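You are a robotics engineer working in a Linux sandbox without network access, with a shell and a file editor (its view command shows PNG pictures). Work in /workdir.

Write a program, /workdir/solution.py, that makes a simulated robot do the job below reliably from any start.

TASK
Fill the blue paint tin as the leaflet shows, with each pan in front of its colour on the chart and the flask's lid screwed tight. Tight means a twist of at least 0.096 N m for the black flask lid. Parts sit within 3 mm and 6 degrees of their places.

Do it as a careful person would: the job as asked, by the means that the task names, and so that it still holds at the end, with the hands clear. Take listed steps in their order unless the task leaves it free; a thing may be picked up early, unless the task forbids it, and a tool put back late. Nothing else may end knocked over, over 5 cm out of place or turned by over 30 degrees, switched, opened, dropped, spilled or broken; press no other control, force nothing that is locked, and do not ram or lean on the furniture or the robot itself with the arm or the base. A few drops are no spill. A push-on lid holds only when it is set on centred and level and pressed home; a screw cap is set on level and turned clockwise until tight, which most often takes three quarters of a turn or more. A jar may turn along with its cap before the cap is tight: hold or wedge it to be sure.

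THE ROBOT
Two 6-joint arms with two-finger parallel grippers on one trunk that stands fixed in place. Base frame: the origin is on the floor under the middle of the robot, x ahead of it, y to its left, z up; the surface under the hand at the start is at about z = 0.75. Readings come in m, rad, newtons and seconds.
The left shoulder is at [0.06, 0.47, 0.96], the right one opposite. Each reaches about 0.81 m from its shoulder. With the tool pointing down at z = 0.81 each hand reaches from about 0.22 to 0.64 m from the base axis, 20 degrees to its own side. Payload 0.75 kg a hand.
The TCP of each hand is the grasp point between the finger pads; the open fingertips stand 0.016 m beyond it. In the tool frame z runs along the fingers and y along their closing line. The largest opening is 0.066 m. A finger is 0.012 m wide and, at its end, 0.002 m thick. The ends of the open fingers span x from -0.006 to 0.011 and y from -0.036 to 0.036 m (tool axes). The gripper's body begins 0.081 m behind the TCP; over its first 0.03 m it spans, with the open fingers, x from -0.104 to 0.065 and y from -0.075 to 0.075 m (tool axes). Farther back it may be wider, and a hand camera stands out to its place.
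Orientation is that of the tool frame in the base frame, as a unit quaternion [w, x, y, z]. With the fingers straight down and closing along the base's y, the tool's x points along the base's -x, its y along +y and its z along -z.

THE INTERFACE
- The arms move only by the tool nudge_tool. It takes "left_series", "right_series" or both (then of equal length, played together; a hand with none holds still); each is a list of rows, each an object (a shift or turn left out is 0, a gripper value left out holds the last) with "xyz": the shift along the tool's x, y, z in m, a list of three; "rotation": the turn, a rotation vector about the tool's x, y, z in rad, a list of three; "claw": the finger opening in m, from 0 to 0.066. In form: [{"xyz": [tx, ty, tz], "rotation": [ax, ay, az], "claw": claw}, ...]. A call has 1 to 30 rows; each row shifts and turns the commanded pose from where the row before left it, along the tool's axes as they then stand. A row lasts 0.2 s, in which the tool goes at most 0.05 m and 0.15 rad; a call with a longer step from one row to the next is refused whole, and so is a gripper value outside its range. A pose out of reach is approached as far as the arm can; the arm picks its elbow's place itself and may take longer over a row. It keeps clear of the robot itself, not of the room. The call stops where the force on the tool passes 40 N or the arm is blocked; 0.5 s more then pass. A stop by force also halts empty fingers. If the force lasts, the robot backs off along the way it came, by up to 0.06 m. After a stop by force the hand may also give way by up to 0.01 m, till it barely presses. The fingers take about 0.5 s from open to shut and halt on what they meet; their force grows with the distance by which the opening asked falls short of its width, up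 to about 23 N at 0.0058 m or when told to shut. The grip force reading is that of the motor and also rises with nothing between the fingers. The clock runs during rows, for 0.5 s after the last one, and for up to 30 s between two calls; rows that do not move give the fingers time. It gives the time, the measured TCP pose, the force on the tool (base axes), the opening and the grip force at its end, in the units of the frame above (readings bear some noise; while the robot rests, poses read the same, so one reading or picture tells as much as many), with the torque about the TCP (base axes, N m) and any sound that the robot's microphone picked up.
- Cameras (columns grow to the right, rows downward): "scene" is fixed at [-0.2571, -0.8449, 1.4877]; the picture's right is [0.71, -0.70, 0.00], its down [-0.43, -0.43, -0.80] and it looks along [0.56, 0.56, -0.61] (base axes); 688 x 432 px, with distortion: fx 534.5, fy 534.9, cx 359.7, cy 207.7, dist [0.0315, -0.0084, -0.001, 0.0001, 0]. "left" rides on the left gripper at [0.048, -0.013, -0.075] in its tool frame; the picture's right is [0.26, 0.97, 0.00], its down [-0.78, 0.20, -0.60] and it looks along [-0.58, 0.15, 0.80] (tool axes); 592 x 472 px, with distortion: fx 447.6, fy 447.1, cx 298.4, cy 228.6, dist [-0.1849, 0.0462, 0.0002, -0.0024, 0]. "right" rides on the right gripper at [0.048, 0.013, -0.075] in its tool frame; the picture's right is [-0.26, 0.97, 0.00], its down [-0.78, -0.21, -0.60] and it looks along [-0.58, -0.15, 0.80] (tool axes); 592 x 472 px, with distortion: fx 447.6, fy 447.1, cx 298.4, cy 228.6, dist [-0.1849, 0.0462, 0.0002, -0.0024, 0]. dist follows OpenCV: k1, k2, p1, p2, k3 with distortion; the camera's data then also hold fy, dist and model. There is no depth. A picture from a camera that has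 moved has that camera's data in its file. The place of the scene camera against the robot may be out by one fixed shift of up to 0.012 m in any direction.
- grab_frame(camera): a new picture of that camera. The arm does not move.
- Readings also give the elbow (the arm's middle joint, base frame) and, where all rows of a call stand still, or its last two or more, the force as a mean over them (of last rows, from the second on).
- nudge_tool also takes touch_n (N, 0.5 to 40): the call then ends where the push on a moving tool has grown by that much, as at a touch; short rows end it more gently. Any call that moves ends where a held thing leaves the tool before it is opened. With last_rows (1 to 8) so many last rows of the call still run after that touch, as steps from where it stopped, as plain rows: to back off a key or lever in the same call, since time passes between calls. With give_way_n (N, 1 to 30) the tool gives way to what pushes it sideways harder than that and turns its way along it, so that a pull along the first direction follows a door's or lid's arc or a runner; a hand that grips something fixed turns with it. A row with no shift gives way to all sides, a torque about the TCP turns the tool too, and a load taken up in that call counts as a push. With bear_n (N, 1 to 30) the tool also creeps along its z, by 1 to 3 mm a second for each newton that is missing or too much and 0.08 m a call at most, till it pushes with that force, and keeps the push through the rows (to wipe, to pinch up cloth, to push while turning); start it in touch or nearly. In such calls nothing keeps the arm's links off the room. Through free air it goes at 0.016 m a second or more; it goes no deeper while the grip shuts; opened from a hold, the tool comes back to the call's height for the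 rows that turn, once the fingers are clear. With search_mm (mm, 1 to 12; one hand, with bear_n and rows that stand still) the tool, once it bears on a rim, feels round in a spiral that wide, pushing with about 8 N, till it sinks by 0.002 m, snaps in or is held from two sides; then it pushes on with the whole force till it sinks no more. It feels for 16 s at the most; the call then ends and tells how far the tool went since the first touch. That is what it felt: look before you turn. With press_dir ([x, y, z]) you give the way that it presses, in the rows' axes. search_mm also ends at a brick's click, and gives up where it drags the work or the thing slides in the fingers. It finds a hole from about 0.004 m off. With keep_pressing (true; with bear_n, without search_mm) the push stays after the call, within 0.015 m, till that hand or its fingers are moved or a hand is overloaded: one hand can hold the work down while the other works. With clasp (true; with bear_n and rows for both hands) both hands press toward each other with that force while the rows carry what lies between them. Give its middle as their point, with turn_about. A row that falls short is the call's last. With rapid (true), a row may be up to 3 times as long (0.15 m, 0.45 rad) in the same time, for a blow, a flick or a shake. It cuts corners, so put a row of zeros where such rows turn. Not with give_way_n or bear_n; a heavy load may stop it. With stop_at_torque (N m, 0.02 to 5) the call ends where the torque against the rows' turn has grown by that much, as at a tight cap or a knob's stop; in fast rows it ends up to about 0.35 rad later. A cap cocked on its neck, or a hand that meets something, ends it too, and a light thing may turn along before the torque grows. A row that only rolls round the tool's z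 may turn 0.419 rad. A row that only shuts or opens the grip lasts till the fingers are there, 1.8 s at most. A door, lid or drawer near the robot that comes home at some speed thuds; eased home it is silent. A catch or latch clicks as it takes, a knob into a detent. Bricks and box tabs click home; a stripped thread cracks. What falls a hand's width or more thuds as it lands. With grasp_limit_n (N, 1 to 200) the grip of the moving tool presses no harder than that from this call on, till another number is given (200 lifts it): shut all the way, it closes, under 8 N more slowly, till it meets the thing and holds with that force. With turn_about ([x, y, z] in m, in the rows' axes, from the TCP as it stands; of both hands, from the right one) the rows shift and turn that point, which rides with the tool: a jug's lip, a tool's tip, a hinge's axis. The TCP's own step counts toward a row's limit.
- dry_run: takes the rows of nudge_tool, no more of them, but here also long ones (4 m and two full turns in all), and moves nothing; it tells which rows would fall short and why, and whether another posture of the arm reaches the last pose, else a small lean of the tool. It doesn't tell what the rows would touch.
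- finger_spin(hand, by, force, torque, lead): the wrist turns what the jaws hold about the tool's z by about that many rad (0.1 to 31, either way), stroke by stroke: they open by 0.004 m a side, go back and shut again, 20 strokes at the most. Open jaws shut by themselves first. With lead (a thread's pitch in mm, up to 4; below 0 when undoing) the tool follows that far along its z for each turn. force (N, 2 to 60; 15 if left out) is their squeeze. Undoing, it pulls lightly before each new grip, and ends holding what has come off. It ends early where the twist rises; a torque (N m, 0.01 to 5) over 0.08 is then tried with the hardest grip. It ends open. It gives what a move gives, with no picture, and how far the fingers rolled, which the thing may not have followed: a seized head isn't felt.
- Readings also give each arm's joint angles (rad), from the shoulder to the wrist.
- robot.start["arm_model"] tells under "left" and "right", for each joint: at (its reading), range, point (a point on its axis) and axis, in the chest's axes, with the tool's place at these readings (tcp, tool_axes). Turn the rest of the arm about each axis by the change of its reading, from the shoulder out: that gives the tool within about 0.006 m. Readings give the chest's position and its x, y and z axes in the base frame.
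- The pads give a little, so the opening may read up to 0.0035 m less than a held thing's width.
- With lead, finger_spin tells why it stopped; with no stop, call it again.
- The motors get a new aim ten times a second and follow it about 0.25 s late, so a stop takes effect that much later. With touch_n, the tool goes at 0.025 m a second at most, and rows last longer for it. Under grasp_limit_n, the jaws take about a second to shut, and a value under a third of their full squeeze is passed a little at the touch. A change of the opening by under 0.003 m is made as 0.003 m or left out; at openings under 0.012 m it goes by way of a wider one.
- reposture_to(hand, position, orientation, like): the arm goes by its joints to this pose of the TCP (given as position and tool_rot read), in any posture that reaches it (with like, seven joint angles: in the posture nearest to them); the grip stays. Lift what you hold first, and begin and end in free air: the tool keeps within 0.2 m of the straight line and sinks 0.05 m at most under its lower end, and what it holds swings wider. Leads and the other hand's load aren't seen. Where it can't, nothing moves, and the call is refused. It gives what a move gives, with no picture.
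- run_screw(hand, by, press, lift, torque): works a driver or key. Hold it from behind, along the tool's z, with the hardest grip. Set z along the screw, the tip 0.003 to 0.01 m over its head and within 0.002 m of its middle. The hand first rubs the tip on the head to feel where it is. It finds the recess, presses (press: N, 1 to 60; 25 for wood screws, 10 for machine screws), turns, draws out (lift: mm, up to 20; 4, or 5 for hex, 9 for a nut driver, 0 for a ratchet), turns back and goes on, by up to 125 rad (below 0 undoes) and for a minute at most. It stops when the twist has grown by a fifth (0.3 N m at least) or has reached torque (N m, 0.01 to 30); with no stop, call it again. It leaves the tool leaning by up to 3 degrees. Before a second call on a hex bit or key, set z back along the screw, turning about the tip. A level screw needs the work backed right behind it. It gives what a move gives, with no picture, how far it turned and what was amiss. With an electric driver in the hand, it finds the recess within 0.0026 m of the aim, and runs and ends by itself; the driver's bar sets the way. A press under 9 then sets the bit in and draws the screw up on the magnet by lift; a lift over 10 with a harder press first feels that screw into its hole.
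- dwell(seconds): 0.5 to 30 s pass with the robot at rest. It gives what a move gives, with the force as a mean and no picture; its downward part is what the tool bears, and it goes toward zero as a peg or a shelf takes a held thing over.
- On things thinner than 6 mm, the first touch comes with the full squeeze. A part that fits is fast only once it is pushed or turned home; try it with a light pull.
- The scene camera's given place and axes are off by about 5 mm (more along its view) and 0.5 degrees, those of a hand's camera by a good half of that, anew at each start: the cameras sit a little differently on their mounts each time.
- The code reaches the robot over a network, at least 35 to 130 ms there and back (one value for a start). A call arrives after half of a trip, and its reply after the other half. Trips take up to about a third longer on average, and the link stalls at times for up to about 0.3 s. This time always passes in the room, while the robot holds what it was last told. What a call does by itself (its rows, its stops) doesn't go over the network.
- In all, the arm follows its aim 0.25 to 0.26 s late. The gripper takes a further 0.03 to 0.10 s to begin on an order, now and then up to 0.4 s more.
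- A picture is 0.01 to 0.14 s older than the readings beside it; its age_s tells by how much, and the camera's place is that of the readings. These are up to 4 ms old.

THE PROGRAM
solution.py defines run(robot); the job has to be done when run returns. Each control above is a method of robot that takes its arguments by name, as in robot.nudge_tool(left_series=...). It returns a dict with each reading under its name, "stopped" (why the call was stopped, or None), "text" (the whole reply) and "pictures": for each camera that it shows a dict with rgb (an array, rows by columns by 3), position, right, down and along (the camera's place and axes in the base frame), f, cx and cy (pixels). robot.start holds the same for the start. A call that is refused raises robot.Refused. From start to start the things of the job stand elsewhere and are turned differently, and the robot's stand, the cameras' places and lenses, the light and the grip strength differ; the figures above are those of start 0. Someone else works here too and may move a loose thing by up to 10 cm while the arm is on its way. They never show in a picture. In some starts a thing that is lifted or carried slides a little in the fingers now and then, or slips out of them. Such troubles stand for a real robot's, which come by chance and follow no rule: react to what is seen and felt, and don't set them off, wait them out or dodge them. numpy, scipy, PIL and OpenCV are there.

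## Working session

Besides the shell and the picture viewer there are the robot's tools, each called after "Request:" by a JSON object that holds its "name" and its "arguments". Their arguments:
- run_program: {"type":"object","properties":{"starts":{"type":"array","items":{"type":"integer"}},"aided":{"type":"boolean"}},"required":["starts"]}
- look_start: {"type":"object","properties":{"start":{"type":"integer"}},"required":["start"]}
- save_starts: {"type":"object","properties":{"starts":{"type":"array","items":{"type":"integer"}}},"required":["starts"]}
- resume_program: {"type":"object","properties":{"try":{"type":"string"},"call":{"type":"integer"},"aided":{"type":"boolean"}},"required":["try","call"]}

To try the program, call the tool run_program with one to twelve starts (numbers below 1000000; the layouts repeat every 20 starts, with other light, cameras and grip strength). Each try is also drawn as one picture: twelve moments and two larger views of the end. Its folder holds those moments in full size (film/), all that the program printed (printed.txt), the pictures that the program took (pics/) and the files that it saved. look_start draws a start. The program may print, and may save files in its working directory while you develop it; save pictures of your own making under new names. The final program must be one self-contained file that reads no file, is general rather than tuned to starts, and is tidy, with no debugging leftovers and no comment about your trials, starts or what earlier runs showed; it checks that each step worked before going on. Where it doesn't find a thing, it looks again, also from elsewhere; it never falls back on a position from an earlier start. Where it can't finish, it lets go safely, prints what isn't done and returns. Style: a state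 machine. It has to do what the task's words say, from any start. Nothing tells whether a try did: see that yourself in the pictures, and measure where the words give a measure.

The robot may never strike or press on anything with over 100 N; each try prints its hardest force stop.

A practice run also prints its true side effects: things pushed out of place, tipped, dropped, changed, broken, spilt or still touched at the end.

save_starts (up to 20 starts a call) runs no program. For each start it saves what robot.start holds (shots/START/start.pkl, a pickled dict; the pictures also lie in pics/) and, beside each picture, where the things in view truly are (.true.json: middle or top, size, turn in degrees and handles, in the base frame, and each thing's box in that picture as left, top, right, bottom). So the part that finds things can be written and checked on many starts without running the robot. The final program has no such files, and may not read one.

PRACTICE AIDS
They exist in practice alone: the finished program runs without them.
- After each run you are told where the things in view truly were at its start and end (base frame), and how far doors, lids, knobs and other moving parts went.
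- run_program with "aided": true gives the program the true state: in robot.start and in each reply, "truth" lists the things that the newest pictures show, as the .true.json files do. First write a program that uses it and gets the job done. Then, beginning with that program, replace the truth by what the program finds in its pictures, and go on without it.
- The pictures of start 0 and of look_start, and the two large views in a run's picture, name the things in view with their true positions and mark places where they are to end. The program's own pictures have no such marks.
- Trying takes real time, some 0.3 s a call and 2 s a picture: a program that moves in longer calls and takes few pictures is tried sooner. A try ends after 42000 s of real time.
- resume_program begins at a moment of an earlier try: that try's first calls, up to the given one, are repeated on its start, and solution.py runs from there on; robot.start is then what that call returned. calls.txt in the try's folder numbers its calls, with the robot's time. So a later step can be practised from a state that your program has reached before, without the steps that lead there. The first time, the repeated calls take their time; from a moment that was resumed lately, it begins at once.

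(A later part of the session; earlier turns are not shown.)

View /workdir/v/a.png

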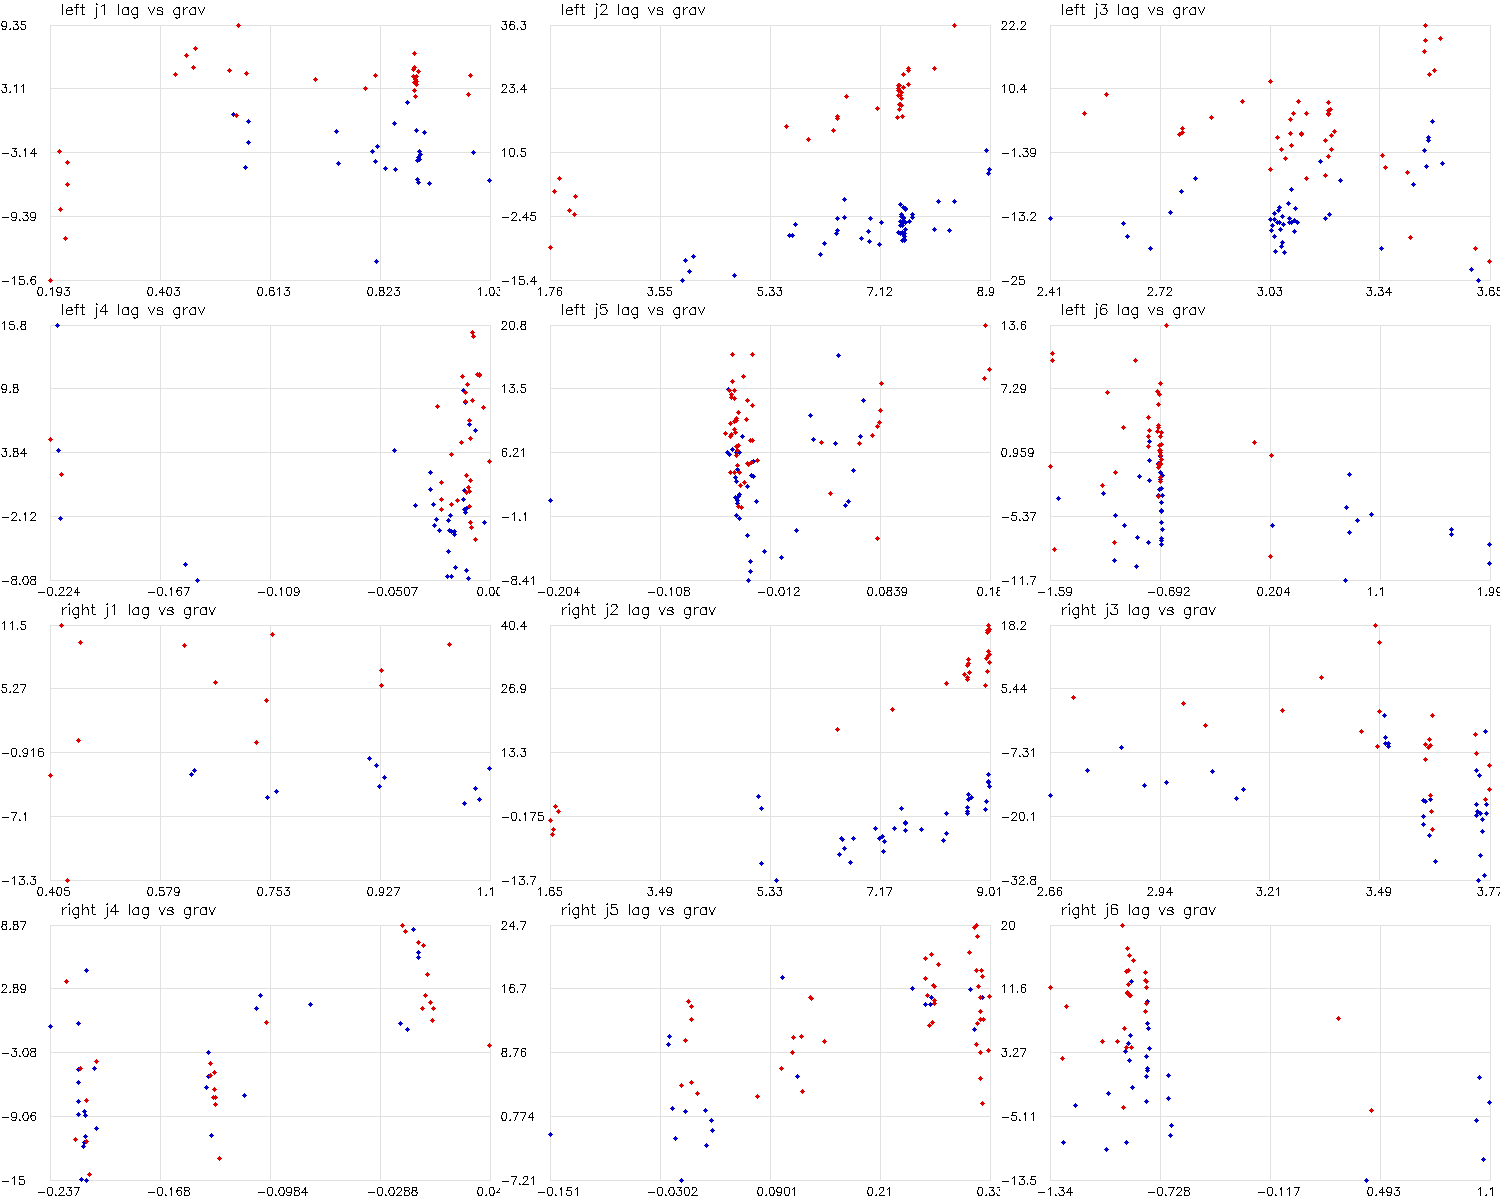

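```bash
cd /workdir && ls && wc -l src/*.py && cat build.sh && cat src/kin.py src/vis.py
```

```text
__pycache__
an1.py
an2.py
an3.py
an4.py
an5.py
an6.py
an7.py
ba.pkl
ba0.py
ba1.py
build.sh
cal1.py
cal2.py
cal3.py
cal4.py
cal5.py
dev.py
fing0.py
fing1.py
fing2.py
fing3.py
hue.py
kin0.py
lay.py
look1.py
mont.py
old
pics
runs
shots
solution.py
src
start0
t1.py
t2.py
t3.py
t4.py
v
views9.pkl
  262 src/arm.py
   62 src/devlog.py
   32 src/exp1.py
   46 src/exp2.py
   37 src/exp3.py
   35 src/exp4.py
   65 src/exp5.py
   13 src/exp6.py
   63 src/find.py
  332 src/job.py
   90 src/kin.py
  212 src/model.py
   99 src/plan.py
  294 src/vis.py
 1642 total
#!/bin/bash
cd /workdir; out=""; for n in "$@"; do out="$out src/$n.py"; done; cat $out > solution.py; python3 -m py_compile solution.py && wc -l solution.py
from collections import namedtuple
from itertools import islice

import numpy as np
import cv2
from scipy.linalg import block_diag
from scipy.optimize import linear_sum_assignment
from scipy.spatial.transform import Rotation

HANDS = ("left", "right")
SIGN = {"left": -1.0, "right": 1.0}
SHOULDER = {"left": np.array([0.06, 0.47, 0.96]), "right": np.array([0.06, -0.47, 0.96])}
UPPER = np.array([0.05955, 0.0, 0.3])
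FOREARM, HAND = 0.3, 0.1997
Q_LOW = np.array([-3.05, -1.81, 0.035, -3.05, -1.83, -3.05])
Q_HIGH = np.array([3.05, 1.22, 3.10, 3.05, 2.19, 3.05])
EX, EY, EZ = np.eye(3)
DOWN = np.diag([-1.0, 1.0, -1.0])


def exp(v):
    return cv2.Rodrigues(np.asarray(v, float).reshape(3, 1))[0]


def log(R):
    return Rotation.from_matrix(R).as_rotvec()


def wrap(a, period=2 * np.pi):
    return (a + period / 2) % period - period / 2


def chain(hand, q):
    """TCP position, tool axes, and each joint's point and axis."""
    s = SIGN[hand]
    R, p = np.eye(3), SHOULDER[hand]
    points, axes = [], []
    links = (0 * EZ, UPPER, 0 * EZ, FOREARM * EZ, 0 * EZ, HAND * EZ)
    for angle, axis, link in zip(q, (s * EZ, EY, EY, s * EZ, EY, s * EZ), links):
        points.append(p)
        axes.append(R @ axis)
        R = R @ exp(axis * angle)
        p = p + R @ link
    return p, R, np.array(points), np.array(axes)


def fk(hand, q):
    return chain(hand, q)[:2]


def jacobian(hand, q):
    p, _, points, axes = chain(hand, q)
    return np.vstack([np.cross(axes, p - points).T, axes.T])


def ik(hand, p, R):
    """Elbow-up joint angles for a TCP pose, or None if it is out of reach."""
    s = SIGN[hand]
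    w = p - HAND * R[:, 2] - SHOULDER[hand]
    upper, bend = np.hypot(UPPER[0], UPPER[2]), np.arctan2(UPPER[0], UPPER[2])
    c = (w @ w - upper ** 2 - FOREARM ** 2) / (2 * upper * FOREARM)
    if abs(c) > 1:
        return None
    elbow = np.arccos(c)
    q1 = s * np.arctan2(w[1], w[0])
    lean = np.arctan2(np.hypot(w[0], w[1]), w[2])
    q2 = lean - np.arctan2(FOREARM * np.sin(elbow), upper + FOREARM * c) - bend
    q3 = elbow + bend
    M = (exp(s * q1 * EZ) @ exp((q2 + q3) * EY)).T @ R
    q5 = np.arccos(np.clip(M[2, 2], -1, 1))
    return np.array([q1, q2, q3, s * np.arctan2(M[1, 2], M[0, 2]), q5, s * np.arctan2(M[2, 1], -M[2, 0])])


def read_joints(hand, reply):
    """Joint angles, sharpened by the finer readings of the TCP and the elbow."""
    q = np.delete(np.array(reply[hand + "_joint angles"], float), 2)
    p, R, points, axes = chain(hand, q)
    J = jacobian(hand, q)
    Je = np.cross(axes, points[2] - points).T * [1, 1, 0, 0, 0, 0]
    w, x, y, z = reply[hand + "_tool_rot"]
    turn = log(Rotation.from_quat([x, y, z, w]).as_matrix() @ R.T)
    A = np.vstack([np.eye(6) / 6e-4, J[:3] / 1e-4, J[3:] / 7e-4, Je / 1e-4])
    b = np.r_[np.zeros(6), (reply[hand + "_position"] - p) / 1e-4, turn / 7e-4,
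              (reply[hand + "_elbow"] - points[2]) / 1e-4]
    return q + np.linalg.lstsq(A, b, rcond=None)[0]


def facing(yaw=0.0, tilt=0.0):
    """Tool axes pointing down, turned by yaw, the fingers leaning away from the camera by tilt."""
    return exp(yaw * EZ) @ exp(-tilt * EY) @ DOWN
MM = 1e-3
LIGHT, CHROMA, WARM, COOL, VIVID = range(5)


def pose(p, R=np.eye(3)):
    T = np.eye(4)
    T[:3, :3], T[:3, 3] = R, p
    return T


def flat(x, y, z, yaw=0.0):
    """A level pose, its place given in mm."""
    return pose(np.array([x, y, z]) * MM, exp(yaw * EZ))


def inverse(T):
    return pose(-T[:3, :3].T @ T[:3, 3], T[:3, :3].T)


def apply(T, X):
    return np.asarray(X) @ T[:3, :3].T + T[:3, 3]


def step(d):
    return pose(d[:3], exp(d[3:]))


def unstep(T):
    return np.r_[T[:3, 3], log(T[:3, :3])]


def difference(A, B):
    """Shift and turn, in the outer axes, that take B to A."""
    return np.r_[A[:3, 3] - B[:3, 3], log(A[:3, :3] @ B[:3, :3].T)]


def shifted(T, d):
    return pose(T[:3, 3] + d[:3], exp(d[3:]) @ T[:3, :3] if len(d) > 3 else T[:3, :3])


def heading(T):
    return np.arctan2(T[1, 0], T[0, 0])


def level(T):
    return pose(T[:3, 3], exp(heading(T) * EZ))


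def raised(T, mm):
    return shifted(T, EZ * mm * MM)


def cross_matrix(v):
    return np.cross(np.eye(3), v)


def sample(image, uv):
    uv = np.asarray(uv, np.float32)
    rows = uv.reshape(len(uv), -1, 2)
    out = cv2.remap(image, rows[..., 0], rows[..., 1], cv2.INTER_LINEAR, borderMode=cv2.BORDER_REPLICATE)
    return out.reshape(uv.shape[:-1] + image.shape[2:])


class View:
    """One picture, with the camera's pose T and the channels in which edges are sought."""

    def __init__(self, picture):
        self.focal = np.array([picture["f"], picture.get("fy", picture["f"])], float)
        self.centre = np.array([picture["cx"], picture["cy"]], float)
        self.dist = np.array(picture.get("dist", np.zeros(5)), float)
        u, _, v = np.linalg.svd(np.stack([picture["right"], picture["down"], picture["along"]], 1))
        self.T = pose(picture["position"], u @ v)
        rgb = cv2.GaussianBlur(np.asarray(picture["rgb"], np.float32), (0, 0), 0.7)
        high, low = rgb.max(2), rgb.min(2)
        plain = (high - low < 0.3 * high) & (high >= np.percentile(high, 60))
        white = np.percentile(rgb[plain] if plain.sum() > 500 else rgb.reshape(-1, 3), 80, axis=0)
        self.rgb = (rgb / np.maximum(white, 1)).astype(np.float32)
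        self.hsv = cv2.cvtColor(self.rgb, cv2.COLOR_RGB2HSV)
        high, low = self.rgb.max(2), self.rgb.min(2)
        self.size = np.array(high.shape[::-1])
        red, blue = self.rgb[..., 0], self.rgb[..., 2]
        cool = cv2.GaussianBlur(np.clip(4 * (blue - red) / (blue + red + 0.05), -0.2, 0.5), (0, 0), 1.0)
        self.channels = np.stack([self.rgb.mean(2), high - low, red - blue, cool, (high - low) / (high + 0.05)])
        self.masked = np.zeros(high.shape, bool)

    def pixel(self, Y):
        """Pixels of points given in the camera's axes."""
        z = np.maximum(Y[..., 2], 1e-3)
        x, y = np.clip(Y[..., 0] / z, -1.3, 1.3), np.clip(Y[..., 1] / z, -1.3, 1.3)
        k1, k2, p1, p2, k3 = self.dist
        r2 = x * x + y * y
        g = 1 + r2 * (k1 + r2 * (k2 + r2 * k3))
        bent = [x * g + 2 * p1 * x * y + p2 * (r2 + 2 * x * x), y * g + p1 * (r2 + 2 * y * y) + 2 * p2 * x * y]
        return np.stack(bent, -1) * self.focal + self.centre

    def project(self, X):
        return self.pixel(apply(inverse(self.T), X))

    def on_plane(self, uv, z):
        """Where the rays through these pixels meet the level plane at z."""
        K = np.array([[self.focal[0], 0, self.centre[0]], [0, self.focal[1], self.centre[1]], [0, 0, 1]])
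        plain = cv2.undistortPointsIter(np.asarray(uv, float).reshape(-1, 1, 2), K, self.dist, None, None,
                                        (cv2.TERM_CRITERIA_COUNT, 15, 0)).reshape(-1, 2)
        rays = np.c_[plain, np.ones(len(plain))] @ self.T[:3, :3].T
        return self.T[:3, 3] + rays * ((z - self.T[2, 3]) / np.minimum(rays[:, 2], -1e-3))[:, None]

    def inside(self, uv, margin=3):
        return np.all((uv >= margin) & (uv <= self.size - 1 - margin), -1)

    def clear(self, uv):
        i = np.clip(np.round(uv).astype(int), 0, self.size - 1)
        return self.inside(uv) & ~self.masked[i[..., 1], i[..., 0]]

    def tinted(self, hues, vivid=0.22):
        hue, saturation, value = np.moveaxis(self.hsv, 2, 0)
        return ((hue - hues[0]) % 360 < hues[1] - hues[0]) & (saturation > vivid) & (value > 0.12) & ~self.masked

    def cover(self, Y, grow=2):
        """Leaves out the pixels behind the hull of these points (camera's axes)."""
        mask = np.zeros(self.masked.shape, np.uint8)
        hull = cv2.convexHull(np.round(self.pixel(Y)).astype(np.int32))
        cv2.fillConvexPoly(mask, hull, 1)
        cv2.polylines(mask, [hull], True, 1, 2 * grow)
        self.masked = self.masked | (mask > 0)

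    def patches(self, mask, z):
        """Middle, heading, length, width and filled share of each patch, laid on the level plane at z."""
        mask = cv2.morphologyEx(mask.astype(np.uint8), cv2.MORPH_OPEN, np.ones((3, 3), np.uint8))
        found = []
        for contour in cv2.findContours(mask, cv2.RETR_LIST, cv2.CHAIN_APPROX_NONE)[0]:
            if len(contour) < 20:
                continue
            points = (self.on_plane(contour[:, 0], z)[:, :2] / MM).astype(np.float32)
            middle, (a, b), angle = cv2.minAreaRect(points)
            found.append((np.array(middle), np.radians(angle + 90 * (b > a)), max(a, b), min(a, b),
                          cv2.contourArea(points) / max(a * b, 1e-6)))
        return found

    def spots(self, image, levels, z, lengths, widths):
        """Middle and heading of the compact patches of this size that stand out at any of the levels."""
        soft = cv2.GaussianBlur(image, (0, 0), 1.5)
        plain = (self.hsv[..., 1] < 0.45) & ~self.masked
        found = []
        for least in levels:
            found += [(-fill, tuple(middle), yaw) for middle, yaw, length, width, fill
                      in self.patches((soft > least) & plain, z)
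                      if lengths[0] < length < lengths[1] and widths[0] < width < widths[1] and fill > 0.55]
        kept = []
        for _, middle, yaw in sorted(found):
            if all(np.linalg.norm(np.subtract(middle, other)) > 5 for other, _ in kept):
                kept.append((middle, yaw))
        return kept[:10]


def edge(a, b, high, channel, spacing=2.5, trim=1.0):
    """Rows [point, tangent, side on which the channel is higher, channel] along an edge given in mm."""
    a, b = np.array(a, float), np.array(b, float)
    length = np.linalg.norm(b - a)
    t = (b - a) / length
    s = np.linspace(trim, length - trim, max(2, int(length / spacing)))
    return np.array([np.r_[(a + t * d) * MM, t, high, channel] for d in s])


def frame(x, y, z, hx, hy, inward, channel, **options):
    """The four edges of a level rectangle; inward is 1 if the channel is higher inside it."""
    rows = []
    for s in (-1, 1):
        rows.append(edge((x + s * hx, y - hy, z), (x + s * hx, y + hy, z), -s * inward * EX, channel, **options))
        rows.append(edge((x - hx, y + s * hy, z), (x + hx, y + s * hy, z), -s * inward * EY, channel, **options))
    return np.vstack(rows)


def ring(radius, z, inward, channel, count=40):
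    a = np.arange(count) * 2 * np.pi / count
    out = np.c_[np.cos(a), np.sin(a), 0 * a]
    return np.c_[(out * radius + z * EZ) * MM, np.cross(EZ, out), -inward * out, np.full(count, channel)]


def box_outline(eye, half, top, channel):
    """The silhouette of an upright square box; the channel is higher inside it."""
    rows = []
    for k in range(4):
        out, along = exp(k * np.pi / 2 * EZ)[:, :2].T
        seen = eye @ out > half * MM
        middle = out * half + EZ * top * (not seen)
        rows.append(edge(middle - along * half, middle + along * half, EZ if seen else -out, channel, 2, 3))
        if seen != (eye @ along > half * MM):
            corner = (out + along) * (half - 0.2)
            rows.append(edge(corner, corner + top * EZ, -out - along, channel, 2, 2))
    return np.vstack(rows)


def block(x, y, z0, z1, hx, hy):
    return np.array([[x - hx, y - hy, z0], [x + hx, y + hy, z1]]) * MM


def corners(box):
    return np.array([[box[i, 0], box[j, 1], box[k, 2]] for i in (0, 1) for j in (0, 1) for k in (0, 1)])


def distance(X, box):
    """The least distance from the points to the box."""
    return np.linalg.norm(np.maximum(np.maximum(box[0] - X, X - box[1]), 0), axis=1).min()


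def hidden(X, eye, blocks):
    """Which points lie behind one of the blocks, seen from the eye."""
    d = eye - X
    d = d / np.linalg.norm(d, axis=1)[:, None] + 1e-12
    t = (np.asarray(blocks)[None] - (X + d * 0.4 * MM)[:, None, None]) / d[:, None, None]
    near, far = t.min(2).max(2), t.max(2).min(2)
    return np.any(far > np.maximum(near, 0), 1)


def outline(view, C, edges):
    """Pixels and picture normals (toward the higher side) of edges, C taking them to camera axes."""
    uv = view.pixel(apply(C, edges[:, :3]))
    t = view.pixel(apply(C, edges[:, :3] + edges[:, 3:6] * MM)) - uv
    side = view.pixel(apply(C, edges[:, :3] + edges[:, 6:9] * MM)) - uv
    n = np.c_[-t[:, 1], t[:, 0]] / (np.linalg.norm(t, axis=1)[:, None] + 1e-9)
    return uv, n * np.sign(np.sum(n * side, 1))[:, None]


def seek(view, uv, n, channel, reach):
    """Distance along each normal to the best rising edge, and that edge's strength."""
    s = np.arange(-reach - 2, reach + 3)
    t = np.c_[-n[:, 1], n[:, 0]]
    grid = uv[:, None, None] + s[None, :, None, None] * n[:, None, None] \
        + np.array([-2, 0, 2])[None, None, :, None] * t[:, None, None]
    profile = np.zeros(grid.shape[:2])
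    for c in np.unique(channel):
        profile[channel == c] = sample(view.channels[int(c)], grid[channel == c]).mean(2)
    rise = profile[:, 2:] - profile[:, :-2]
    mid = rise[:, 1:-1]
    peak = view.clear(grid[:, 2:-2, 1]) & (mid >= rise[:, :-2]) & (mid >= rise[:, 2:]) & (mid > 0)
    worth = np.where(peak, np.sqrt(np.clip(mid, 0, 0.25)) * np.exp(-0.6 * (s[2:-2] / reach) ** 2), 0)
    k = worth.argmax(1)
    i = np.arange(len(k))
    a, b, c = rise[i, k], rise[i, k + 1], rise[i, k + 2]
    offset = s[2:-2][k] + 0.5 * (a - c) / np.minimum(a - 2 * b + c, -1e-9)
    return np.where(peak[i, k], offset, 0), np.where(peak[i, k], b, 0)


def best_shift(view, uv, n, channel, reach):
    """The shift of the whole outline, in pixels, that puts most of it on edges."""
    s = np.arange(-reach, reach + 1, 2)
    shifts = np.stack(np.meshgrid(s, s), -1).reshape(-1, 2)
    score = np.zeros(len(shifts))
    for c in np.unique(channel):
        soft = cv2.GaussianBlur(view.channels[int(c)], (0, 0), 2.0)
        at = np.round(uv[channel == c]).astype(int)[:, None] + shifts[None]
        i = np.clip(at, 0, view.size - 1)
        slope = sum(cv2.Sobel(soft, cv2.CV_32F, 1 - k, k)[i[..., 1], i[..., 0]] * n[channel == c, k, None]
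                    for k in (0, 1))
        score += (np.tanh(slope / 0.12) * view.clear(at)).sum(0)
    return shifts[np.argmax(score * np.exp(-0.1 * np.sum(shifts ** 2, 1) / reach ** 2))]


Fit = namedtuple("Fit", "C covariance share count")


def align(view, C, model, spread, reaches=(10, 6, 4, 3, 2), search=0):
    """Fits the pose C (model to camera) of a model to the picture's edges.

    model gives the edges seen from an eye. spread is the covariance of the first guess in the
    model's axes, or its six deviations. share is the part of the outline in view that was matched.
    """
    prior = C
    weight = np.linalg.inv(spread if np.ndim(spread) == 2 else np.diag(np.square(spread)))
    for reach in ((0,) if search else ()) + tuple(reaches):
        edges = model(inverse(C)[:3, 3])
        edges = edges[view.clear(view.pixel(apply(C, edges[:, :3])))]
        if len(edges) < 8:
            return Fit(prior, np.linalg.inv(weight), 0.0, 0)
        uv, n = outline(view, C, edges)
        if reach:
            offset, strength = seek(view, uv, n, edges[:, 9], reach)
        else:
            offset, strength = n @ best_shift(view, uv, n, edges[:, 9], search), np.ones(len(uv))
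        goal = np.sum(uv * n, 1) + offset
        trust = np.clip((strength - 0.012) / 0.06, 0, 1)
        for _ in range(3):
            now, *nudged = (np.sum(view.pixel(apply(T, edges[:, :3])) * n, 1) for T in [C] + [C @ N for N in NUDGES])
            J = (np.array(nudged) - now).T / 1e-5
            r = goal - now
            scale = max(0.5, 0.25 * reach, np.median(np.abs(r[trust >= trust.mean()]))) if reach else 20
            w = trust / (1 + (r / scale) ** 2) ** 2 / min(scale, 2) ** 2 / 2
            H = J.T @ (J * w[:, None]) + weight
            C = C @ step(np.linalg.solve(H, J.T @ (w * r) - weight @ unstep(inverse(prior) @ C)))
    count = int(np.sum((np.abs(r) < 1.2) & (trust > 0.1)))
    return Fit(C, np.linalg.inv(H), count / len(edges), count)


NUDGES = [step(d * 1e-5) for d in np.eye(6)]
```

```bash
cd /workdir && cat src/model.py
```

```text
# Shapes, in mm. The tin's axes: x toward its open lid, the origin on the board under its middle.
HUES = {"yellow": (38, 60), "orange": (12, 36), "red": (-16, 9), "purple": (258, 305),
        "blue": (214, 245), "teal": (165, 196), "green": (80, 135), "brown": (8, 36)}
WELL_X, WELL_YS, WELL_PITCH = 15.0, 100.0 - 22.6 * np.arange(8), 22.6
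WELL_TOP, WELL_FLOOR = 21.5, 17.0
BAY_Y, BAY_TOP, BAY_FLOOR = -92.8, 16.5, 4.5
CLIP_X, CLIP_YS, CLIP_TOP, CLIP_SEAT = -25.0, (-15.1, 74.8), 25.4, 20.0
CHART_X, CHART_Z, RIM_TOP = 104.0, 4.8, 24.55
TIN_BOX = block(CHART_X / 2, 0, 0, RIM_TOP, CHART_X / 2 + 51, 117)
BOARD_BOX = block(53, 0, -6, 0, 113, 310)


def tin_edges():
    rows = [frame(WELL_X, WELL_YS.mean(), WELL_TOP, 18.25, 91.85, 1, LIGHT, spacing=4),
            frame(0, BAY_Y, BAY_TOP, 18.35, 18.35, -1, LIGHT, spacing=3),
            frame(0, BAY_Y, BAY_TOP, 21.2, 21.2, 1, LIGHT, spacing=3),
            frame(0, 0, RIM_TOP, 49.0, 115.0, 1, WARM, spacing=5, trim=8),
            frame(CHART_X, 0, RIM_TOP, 49.0, 115.0, 1, WARM, spacing=5, trim=8)]
    for y in WELL_YS:
        rows.append(frame(WELL_X, y, WELL_TOP, 15.4, 9.9, -1, LIGHT, spacing=3.5, trim=1.5))
        for s in (-1, 1):
            rows.append(edge((CHART_X - 10, y + s * 8.75, CHART_Z), (CHART_X + 10, y + s * 8.75, CHART_Z),
                             -s * EY, CHROMA, spacing=3))
            rows.append(edge((CHART_X + s * 16.6, y - 1.8, CHART_Z), (CHART_X + s * 16.6, y + 1.8, CHART_Z),
                             -s * EX, CHROMA))
    for y in CLIP_YS:
        rows += [frame(CLIP_X + s * 6.7, y, CLIP_TOP, 1.5, 3.75, 1, LIGHT, spacing=1.8) for s in (-1, 1)]
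    return np.vstack(rows)


def tin_blocks():
    blocks = [block(WELL_X, WELL_YS.mean(), 0, WELL_TOP - 0.1, 18.2, 91.8)]
    for s in (-1, 1):
        for x in (0, CHART_X):
            blocks += [block(x + s * 50, 0, 0, RIM_TOP - 0.1, 0.9, 115), block(x, s * 116, 0, RIM_TOP - 0.1, 49, 0.9)]
        blocks += [block(CLIP_X + s * 6.7, y, 0, CLIP_TOP - 0.1, 1.4, 3.7) for y in CLIP_YS]
    return blocks


TIN_EDGES, TIN_BLOCKS = tin_edges(), tin_blocks()


def tin_model(eye):
    return TIN_EDGES[~hidden(TIN_EDGES[:, :3], eye, TIN_BLOCKS)]


def finger_edges(gap):
    """The outline of both fingertips, in the axes of the point between them."""
    rows = []
    for s in (-1, 1):
        front, rear = np.array([4.97, s * (gap / 2 - 0.13), 0]), np.array([-4.97, s * (gap / 2 - 0.13), 0])
        outer = front + s * 1.62 * EY
        rows += [edge(outer, outer + 23 * np.array([0.207, s * 0.415, -1]), EX + s * EY, LIGHT, spacing=1.6, trim=2),
                 edge(front, rear, -s * EY, LIGHT, spacing=1.1),
                 edge(rear, rear + 28 * np.array([-0.337, s * 0.088, -1]), -s * EY, LIGHT, spacing=2, trim=2)]
    return np.vstack(rows)


def finger_points(gap, side, backs):
    return np.array([(x, side * (gap / 2 + y), -back) for back in backs
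                     for x in (5 + 0.21 * back, 0, -5 - 0.34 * back) for y in (0.07 * back, 1.7 + 0.43 * back)]) * MM


def finger_hulls(gap):
    hulls = []
    for s in (-1, 1):
        base = [(x, s * (gap / 2 + y), z) for x, z in ((-20, -75), (15, -54), (22, -60), (23, -66)) for y in (6, 60)]
        hulls += [finger_points(gap, s, (0, 72)), np.array(base) * MM]
    return hulls


HAND_POINTS = np.vstack([corners(block(-23.5, 0, -126, -96, 84.5, 75)), corners(block(0, 0, -240, -126, 40, 40))])


class Part:
    """A loose part of the job: its shape, how it is recognised, where it lies and where it belongs."""

    def __init__(self, name, home):
        self.name, self.home = name, home
        self.pose, self.hint, self.done, self.troubles = None, None, False, 0

    def hull(self):
        return corners(self.box)

    def hold(self, yaw, tilt):
        """The fingertips' pose on the part."""
        return pose(EZ * (self.grip_z + 3 * np.sin(tilt)) * MM, facing(yaw, tilt))

    def width(self, hold):
        return np.abs(hold[:3, 1]) @ (self.box[1] - self.box[0]) / MM

    def confirmed(self, view, T):
        return True

    def fit(self, view, T, spread, search):
        """The pose near T at which the part's outline lies on the picture's edges, and the share matched."""
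        fit = align(view, inverse(view.T) @ T, self.edges, spread, (8, 5, 3, 2, 2), search)
        return (view.T @ fit.C, fit.share) if fit.share > self.share and fit.count >= 25 else (None, 0.0)

    def nearest_turn(self, T, to):
        turned = [T @ flat(0, 0, 0, turn) for turn in self.turns]
        return min(turned, key=lambda U: abs(wrap(heading(U) - heading(to))))


class Block(Part):
    """A part with square sides that goes into a close-fitting recess, one corner first."""

    def leaning(self, side, offset, depth):
        """Its pose with the low corner so many mm inside the recess's corner and below its rim."""
        corner = self.box[1] * [-1, side, 0]
        about_y, about_x = 2.3 * MM / (2 * self.box[1, :2] - 2 * MM)
        place = corner + np.array([offset, -side * offset, self.rim - depth]) * MM - EZ * self.home[2, 3]
        return self.home @ pose(place, exp(-about_y * EY) @ exp(-side * about_x * EX)) @ pose(-corner)


class Pan(Block):
    box = block(0, 0, 0, 13, 15, 9.5)
    turns, grip_z, rest_z, rim, share = (0, np.pi), 7.0, 0.0, WELL_TOP, 0.75
    PAINT = frame(0, 0, 12.4, 13.7, 8.2, 1, VIVID, spacing=1.2)

    def __init__(self, colour, y):
        super().__init__(colour + " pan", flat(WELL_X, y, WELL_FLOOR))
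        self.colour = colour

    def edges(self, eye):
        return self.PAINT

    def guesses(self, view, z):
        return [flat(*middle, z, yaw + turn)
                for middle, yaw, length, width, _ in view.patches(view.tinted(HUES[self.colour]), (z + 12.4) * MM)
                if 15 < length < 34 and 9 < width < 21 for turn in (0, np.pi / 2)[:1 + (length < 21)]]

    def shade(self, view, T):
        """The paint's brightness against that of the pan's white rim."""
        inward = self.PAINT[:, None, 6:9] * MM
        rim = view.project(apply(T, self.PAINT[:, None, :3] - inward * np.array([0.3, 0.7, 1.1])[:, None]))
        paint = view.project(apply(T, self.PAINT[:, None, :3] + inward * 2.5))
        seen = view.clear(rim).all(1) & view.clear(paint).all(1)
        value = view.hsv[..., 2]
        return np.median(sample(value, paint)[seen, 0] / sample(value, rim)[seen].max(1)) if seen.any() else 0.8

    def confirmed(self, view, T):
        uv = view.project(apply(T, self.PAINT[:, :3] + self.PAINT[:, 6:9] * 3 * MM))
        behind = view.on_plane(uv, CHART_Z * MM).mean(0) / MM
        if np.hypot(behind[0] - CHART_X, behind[1] - self.home[1, 3] / MM) < 9:
            return False
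        uv = uv[view.clear(uv)]
        if not len(uv) or sample(view.tinted(HUES[self.colour], 0.15).astype(np.float32), uv).mean() < 0.6:
            return False
        return self.colour not in ("orange", "brown") or (self.shade(view, T) > 0.88) == (self.colour == "orange")


class Brush(Part):
    box = block(0, 0, -4.5, 4.5, 4.5, 75)
    turns, grip_z, rest_z, share = (0,), -4.5, 14.6, 0.7
    FERRULE = -48.6

    def edges(self, eye):
        side = np.cross(EY, eye) / np.linalg.norm(np.cross(EY, eye))
        rows = [edge(s * 4.2 * side - 40 * EY, s * 4.2 * side + 40 * EY, -s * side, WARM, 2) for s in (-1, 1)]
        for angle in np.linspace(-0.8, 0.8, 12):
            out = np.cross(side, EY) * np.cos(angle) + side * np.sin(angle)
            rows.append([np.r_[(out * 3.9 + self.FERRULE * EY) * MM, np.cross(EY, out), EY, WARM]])
        return np.vstack(rows)

    def guesses(self, view, z):
        return [flat(*middle, z + self.rest_z, yaw + turn) @ flat(0, -length / 2 - self.FERRULE - 2, 0)
                for middle, yaw, length, width, _ in view.patches(view.tinted(HUES["red"], 0.4), (z + self.rest_z) * MM)
                if 35 < length < 150 and 5 < width < 14 for turn in (-np.pi / 2, np.pi / 2)]

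    def confirmed(self, view, T):
        """The handle has to end in the grey ferrule, and that in the bristles."""
        uv = view.project(apply(T, np.outer([-42, -55.5, -66], EY * MM)))
        handle, ferrule, bristles = sample(view.channels[VIVID], uv)
        return view.clear(uv).all() and min(handle, bristles) > max(ferrule + 0.08, 0.25)


class Flask(Block):
    box = block(0, 0, 0, 24.5, 18, 18)
    turns, grip_z, rest_z, rim, share = np.arange(4) * np.pi / 2, 15.5, 0.0, BAY_TOP, 0.6
    MOUTH = 36.5

    def hull(self):
        return np.vstack([corners(self.box), ring(10, self.MOUTH, 1, LIGHT, 8)[:, :3]])

    def edges(self, eye):
        return np.vstack([box_outline(eye, 17.8, 24.5, COOL), ring(7.43, self.MOUTH, -1, LIGHT)])

    def guesses(self, view, z):
        spots = view.spots(view.channels[COOL], np.arange(0.06, 0.46, 0.04), (z + 16) * MM, (30, 75), (22, 55))
        return [flat(*middle, z, yaw + turn) for middle, yaw in spots for turn in (0, -0.5, 0.5)]


class Lid(Part):
    box = block(0, 0, 0, 14, 14, 14)
    turns, grip_z, rest_z, share = np.arange(24) * np.pi / 12, 5.0, 0.0, 0.7

    def edges(self, eye):
        top, foot = ring(13.65, 14.1, -1, LIGHT, 56), ring(13.65, 0, -1, LIGHT, 56)
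        near = np.sum((eye - top[:, :3]) * top[:, 6:9], 1) > 0
        return np.vstack([top[~near], foot[near]])

    def guesses(self, view, z):
        spots = view.spots(-view.hsv[..., 2], -np.arange(0.16, 0.7, 0.05), (z + 8) * MM, (22, 50), (18, 40))
        return [flat(*middle, z) for middle, _ in spots]

    def confirmed(self, view, T):
        uv = view.project(apply(T, ring(9, 14.1, 1, LIGHT, 12)[:, :3]))
        _, saturation, value = np.median(sample(view.hsv, uv), 0)
        return value < 0.65 and saturation * value < 0.1
```

```bash
cd /workdir && cat src/arm.py
```

```text
TIP = flat(4.33, 0, 15.2)
STIFFNESS = np.array([40.0, 160.0, 170.0, 30.0, 35.0, 17.0])
WIDEST = 66.0
BOARD_GUESS = 756.0


def tip_pose(hand, q):
    return pose(*fk(hand, q)) @ TIP


def tip_joints(hand, T):
    T = T @ inverse(TIP)
    return ik(hand, T[:3, 3], T[:3, :3])


def tip_jacobian(hand, q):
    p, R, points, axes = chain(hand, q)
    return np.vstack([np.cross(axes, p + R @ TIP[:3, 3] - points).T, axes.T])


class Skew:
    """Takes joint readings to true fingertip poses in the tin's axes.

    The anchor is the tin's place in the base frame; what remains is a Gaussian process over the joint angles.
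    The tin is loose, so it is allowed to creep a little with each touch.
    """

    ANCHOR_SPREAD = np.array([0.03, 0.03, 0.015, 0.004, 0.004, 0.1]) ** 2
    CREEP = np.array([0.5 * MM, 0.5 * MM, 0, 0, 0, 0.004]) ** 2

    def __init__(self, hand):
        self.hand = hand
        self.anchor, self.samples, self.seen, self.touches = flat(0, 0, BOARD_GUESS), [], [], 0

    def read(self, q):
        return inverse(self.anchor) @ tip_pose(self.hand, q)

    def features(self, q, touches):
        A = np.eye(6)
        A[:3, 3:] = -cross_matrix(self.read(q)[:3, 3])
        R = self.anchor[:3, :3].T
        return q, block_diag(R, R) @ tip_jacobian(self.hand, q), A, touches

    def kernel(self, a, others):
        """Covariance between the error at one posture and those at others, side by side."""
        q, J, A, touches = (np.array(column) for column in zip(*others))
        d2 = (q - a[0]) ** 2
        k = 0.03 ** 2 + 0.005 ** 2 * np.exp(-d2 / 2 / 0.2 ** 2) \
            + 0.006 ** 2 * np.exp(-d2.sum(1, keepdims=True) / 2 / 0.7 ** 2)
        loose = self.ANCHOR_SPREAD + np.outer(np.minimum(touches, a[3]), self.CREEP)
        return (np.einsum("aj,nj,nbj->anb", a[1], k, J) + np.einsum("aj,nj,nbj->anb", a[2], loose, A)).reshape(6, -1)

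    def learn(self, q, T, covariance):
        self.samples.append((q, T, covariance + np.diag([0.15 * MM] * 3 + [0.001] * 3) ** 2, self.touches))
        if len(self.samples) > 40:
            Q = np.array([s[0] for s in self.samples])
            del self.samples[int((np.linalg.norm(Q[:, None] - Q, axis=2) + 9 * np.tri(len(Q))).min(1).argmin())]
        self.solve()
        if len(self.samples) < 12:
            w = self.ANCHOR_SPREAD * (np.hstack([s[2].T for s in self.seen]) @ self.weights)
            self.anchor = self.anchor @ inverse(step(w * [1, 1, 1, 0, 0, 1]))
            self.solve()

    def solve(self):
        self.seen = [self.features(s[0], s[3]) for s in self.samples]
        K = np.vstack([self.kernel(s, self.seen) for s in self.seen]) + block_diag(*(s[2] for s in self.samples))
        self.inverse = np.linalg.inv(K)
        self.weights = self.inverse @ np.concatenate([difference(s[1], self.read(s[0])) for s in self.samples])

    def rebase(self, change):
        """The tin has been moved: change takes poses in its old axes to its new ones."""
        self.anchor = self.anchor @ inverse(change)
        self.samples = [(q, change @ T, covariance, touches) for q, T, covariance, touches in self.samples]
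        self.touches += 100
        if self.samples:
            self.solve()

    def mean(self, q):
        return self.kernel(self.features(q, self.touches), self.seen) @ self.weights if self.seen else np.zeros(6)

    def covariance(self, q):
        here = self.features(q, self.touches)
        k = self.kernel(here, self.seen) if self.seen else None
        return self.kernel(here, [here]) - (k @ self.inverse @ k.T if self.seen else 0)

    def pose(self, q):
        return shifted(self.read(q), self.mean(q))

    def joints(self, T, near):
        """The joint readings at which the fingertips lie at T, or None."""
        q = tip_joints(self.hand, self.anchor @ T)
        q = near if q is None else q
        for _ in range(3):
            if q is not None:
                q = tip_joints(self.hand, self.anchor @ shifted(T, -self.mean(q)))
        return q


class Play:
    """Where the soft joints rest against their command: sag - way * friction, tracked by a Kalman filter."""

    SCATTER = np.array([0.5, 0.5, 0.5, 2.5, 2.5, 2.5]) * 1e-3

    def __init__(self):
        self.state = np.array([0.0, 9.0, -5.0, 3.0, 4.0, 0.0, 4.5, 12.5, 8.5, 2.0, 3.0, 5.0]) * 1e-3
        self.P = np.diag(np.r_[[0.005] * 6, 0.3 * self.state[6:]]) ** 2

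    def lag(self, way):
        return self.state[:6] - way * self.state[6:]

    def forget(self, spread):
        self.P[:6, :6] += np.eye(6) * spread ** 2

    def learn(self, lag, way, travel, J):
        self.P += np.diag(np.repeat([0.3e-3 ** 2 + 0.006 ** 2 * travel, 0.1e-3 ** 2 + 0.0015 ** 2 * travel], 6))
        moved = np.abs(way) >= 1
        H = np.hstack([np.eye(6), -np.diag(way)])[moved]
        shake = np.linalg.inv(J)[:, :3] * 0.5 * MM
        noise = (shake @ shake.T + np.diag(self.SCATTER ** 2))[moved][:, moved]
        gain = self.P @ H.T @ np.linalg.inv(H @ self.P @ H.T + noise)
        self.state += gain @ (lag[moved] - H @ self.state)
        self.P -= gain @ H @ self.P
        self.state[6:] = np.clip(self.state[6:], 0.0005, 0.03)


class Arm:
    """One arm. Its poses are those of the point between the fingertips, as they truly are, in the tin's axes."""

    def __init__(self, robot, hand):
        self.robot, self.hand, self.side = robot, hand, -SIGN[hand]
        self.skew, self.play = Skew(hand), Play()
        self.take(robot.start)
        self.command = pose(*fk(hand, self.q))
        self.mount = inverse(tip_pose(hand, self.q)) @ View(robot.start["pictures"][hand]).T
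        self.parked = False

    def take(self, reply):
        self.reply = reply
        self.q = read_joints(self.hand, reply)
        self.gap = reply[self.hand + "_finger_gap"] / MM

    def pose(self):
        return self.skew.pose(self.q)

    def joints(self, T):
        return self.skew.joints(T, self.q)

    def strain(self, T):
        """What it costs the arm to hold this pose: more near full stretch, infinite out of reach."""
        q = self.joints(T)
        if q is None or q[2] < 0.62 or np.any(q < Q_LOW + 0.1) or np.any(q > Q_HIGH - 0.1):
            return np.inf
        return (max(1.0 - q[2], 0) / 0.15) ** 2 + (max(abs(q[5]) - 2.2, 0) / 0.4) ** 2

    def send(self, aims, claw=None, rest=1, **options):
        """Commands these joint angles, one row each (more where a step is long)."""
        poses = []
        for q in aims:
            start, goal = poses[-1] if poses else self.command, pose(*fk(self.hand, q))
            d = difference(goal, start)
            n = int(max(np.linalg.norm(d[:3]) / 0.045, np.linalg.norm(d[3:]) / 0.14)) + 1
            poses += [shifted(start, d * (i + 1) / n) for i in range(n)]
        poses += [None] * rest
        while poses:
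            rows = []
            for T in poses[:30]:
                d = np.zeros(6) if T is None else np.round(unstep(inverse(self.command) @ T), 4)
                self.command = self.command @ step(d)
                rows.append({"xyz": d[:3].tolist(), "rotation": d[3:].tolist()})
                if claw is not None:
                    rows[-1]["claw"] = round(min(claw, WIDEST) * MM, 4)
            del poses[:30]
            self.take(self.robot.nudge_tool(**{self.hand + "_series": rows}, **options))
            if self.reply["stopped"]:
                self.command = pose(*fk(self.hand, self.q - self.play.lag(0)))
                self.play.forget(0.01)
                raise Trouble(f"the {self.hand} arm stopped: {self.reply['stopped']}")

    def path(self, q, goal, pace):
        """Joint angles along the straight way from q to the goal; the wrist rolls the way its range allows."""
        start, end = self.skew.pose(q), self.joints(goal)
        if end is None:
            raise Trouble(f"a pose is out of the {self.hand} arm's reach")
        roll = SIGN[self.hand] * (end[5] - q[5])
        d = difference(goal @ flat(0, 0, 0, -roll), start)
        n = int(max(np.linalg.norm(d[:3]) / (pace * MM), np.linalg.norm(difference(goal, start)[3:]) / 0.11,
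                    abs(roll) / 0.13)) + 1
        between = (self.joints(shifted(start, d * i / n) @ flat(0, 0, 0, roll * i / n)) for i in range(1, n))
        return np.array([q] + [q for q in between if q is not None] + [end])

    def move(self, *goals, pace=25, forces=None, **options):
        """Goes straight from goal to goal, pace mm a row, with each joint's play taken up beforehand.

        With forces (N, one for each goal) the joints are also bent so far that the fingertips press there.
        """
        q, way, bend, aims = self.q, np.zeros(6), np.zeros(6), []
        for i, goal in enumerate(goals):
            path = self.path(q, goal, pace)
            q, before = path[-1], bend
            if forces is not None:
                bend = self.skew.features(q, 0)[1][:3].T @ forces[i] / STIFFNESS
            ways = np.diff(path, axis=0) * (len(path) - 1) / 0.8e-3
            for k, (point, pull) in enumerate(zip(path, np.vstack([ways[:1], ways]))):
                way = np.where(np.abs(pull) >= 1, np.sign(pull), way if i else pull)
                aims.append(point + before + (bend - before) * k / (len(path) - 1) - self.play.lag(way))
        start = self.q
        self.send(aims, **options)
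        if forces is None:
            self.play.learn(self.q - aims[-1], way, np.linalg.norm((q - start)[:5]), tip_jacobian(self.hand, q))

    def settle(self, goal, within=1.0, tries=3, **options):
        """Moves until the readings put the fingertips within so many mm of the goal."""
        for _ in range(tries):
            self.move(goal, **options)
            d = difference(goal, self.pose())
            if np.linalg.norm(d[:3]) < within * MM and np.linalg.norm(d[3:]) < within * 0.015:
                break

    def travel(self, goal, height, **options):
        """Goes to the goal by a way on which the fingertips keep at least so many mm above the board."""
        lifted = [raised(T, height - T[2, 3] / MM) for T in (self.pose(), goal) if T[2, 3] < (height - 2) * MM]
        self.move(*lifted, goal, **options)

    def grip(self, gap, **options):
        """Sets the fingers' opening in mm, with the joints amid their play so that they keep still."""
        self.send([self.q - self.play.lag(0)], claw=gap, rest=3, **options)

    def picture(self):
        view = View(self.robot.grab_frame(camera=self.hand)["pictures"][self.hand])
        view.T = self.pose() @ self.mount
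        for hull in finger_hulls(self.gap):
            view.cover(apply(inverse(self.mount), hull))
        return view

    def find_mount(self, view):
        """Finds the camera's true place on the gripper from the outline of the fingertips."""
        view.masked = np.zeros_like(view.masked)
        edges, C = finger_edges(self.gap), inverse(self.mount)
        dark = cv2.GaussianBlur(np.minimum(view.hsv[..., 2], 0.45), (0, 0), 1.5)
        shifts = np.stack(np.meshgrid(*[np.arange(-10, 11) * MM] * 3), -1).reshape(-1, 3)
        n = outline(view, C, edges[::2])[1]
        uv = view.pixel(apply(C, edges[None, ::2, :3] + shifts[:, None]))
        score = np.tanh((sample(dark, uv + 4 * n) - sample(dark, uv - 4 * n)) / 0.15).sum(1)
        fit = align(view, C @ pose(shifts[score.argmax()]), lambda eye: edges, [0.003] * 3 + [0.004] * 3, (6, 4, 3, 2))
        if fit.share > 0.8:
            self.mount = inverse(fit.C)
        return fit.share > 0.8

    def viewpoint(self, target, yaw, away):
        """A pose from which the camera, so many mm away, has the target (mm) in the clear part of its picture."""
        for tilt in (-0.2, 0.0, 0.2, 0.4):
            camera = facing(yaw, tilt) @ self.mount[:3, :3]
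            T = pose((np.array(target) - away * camera @ [0, -0.15, 1]) * MM, camera) @ inverse(self.mount)
            if self.strain(T) < 4:
                return T
        return None


class Trouble(Exception):
    """A step did not go as planned."""
```

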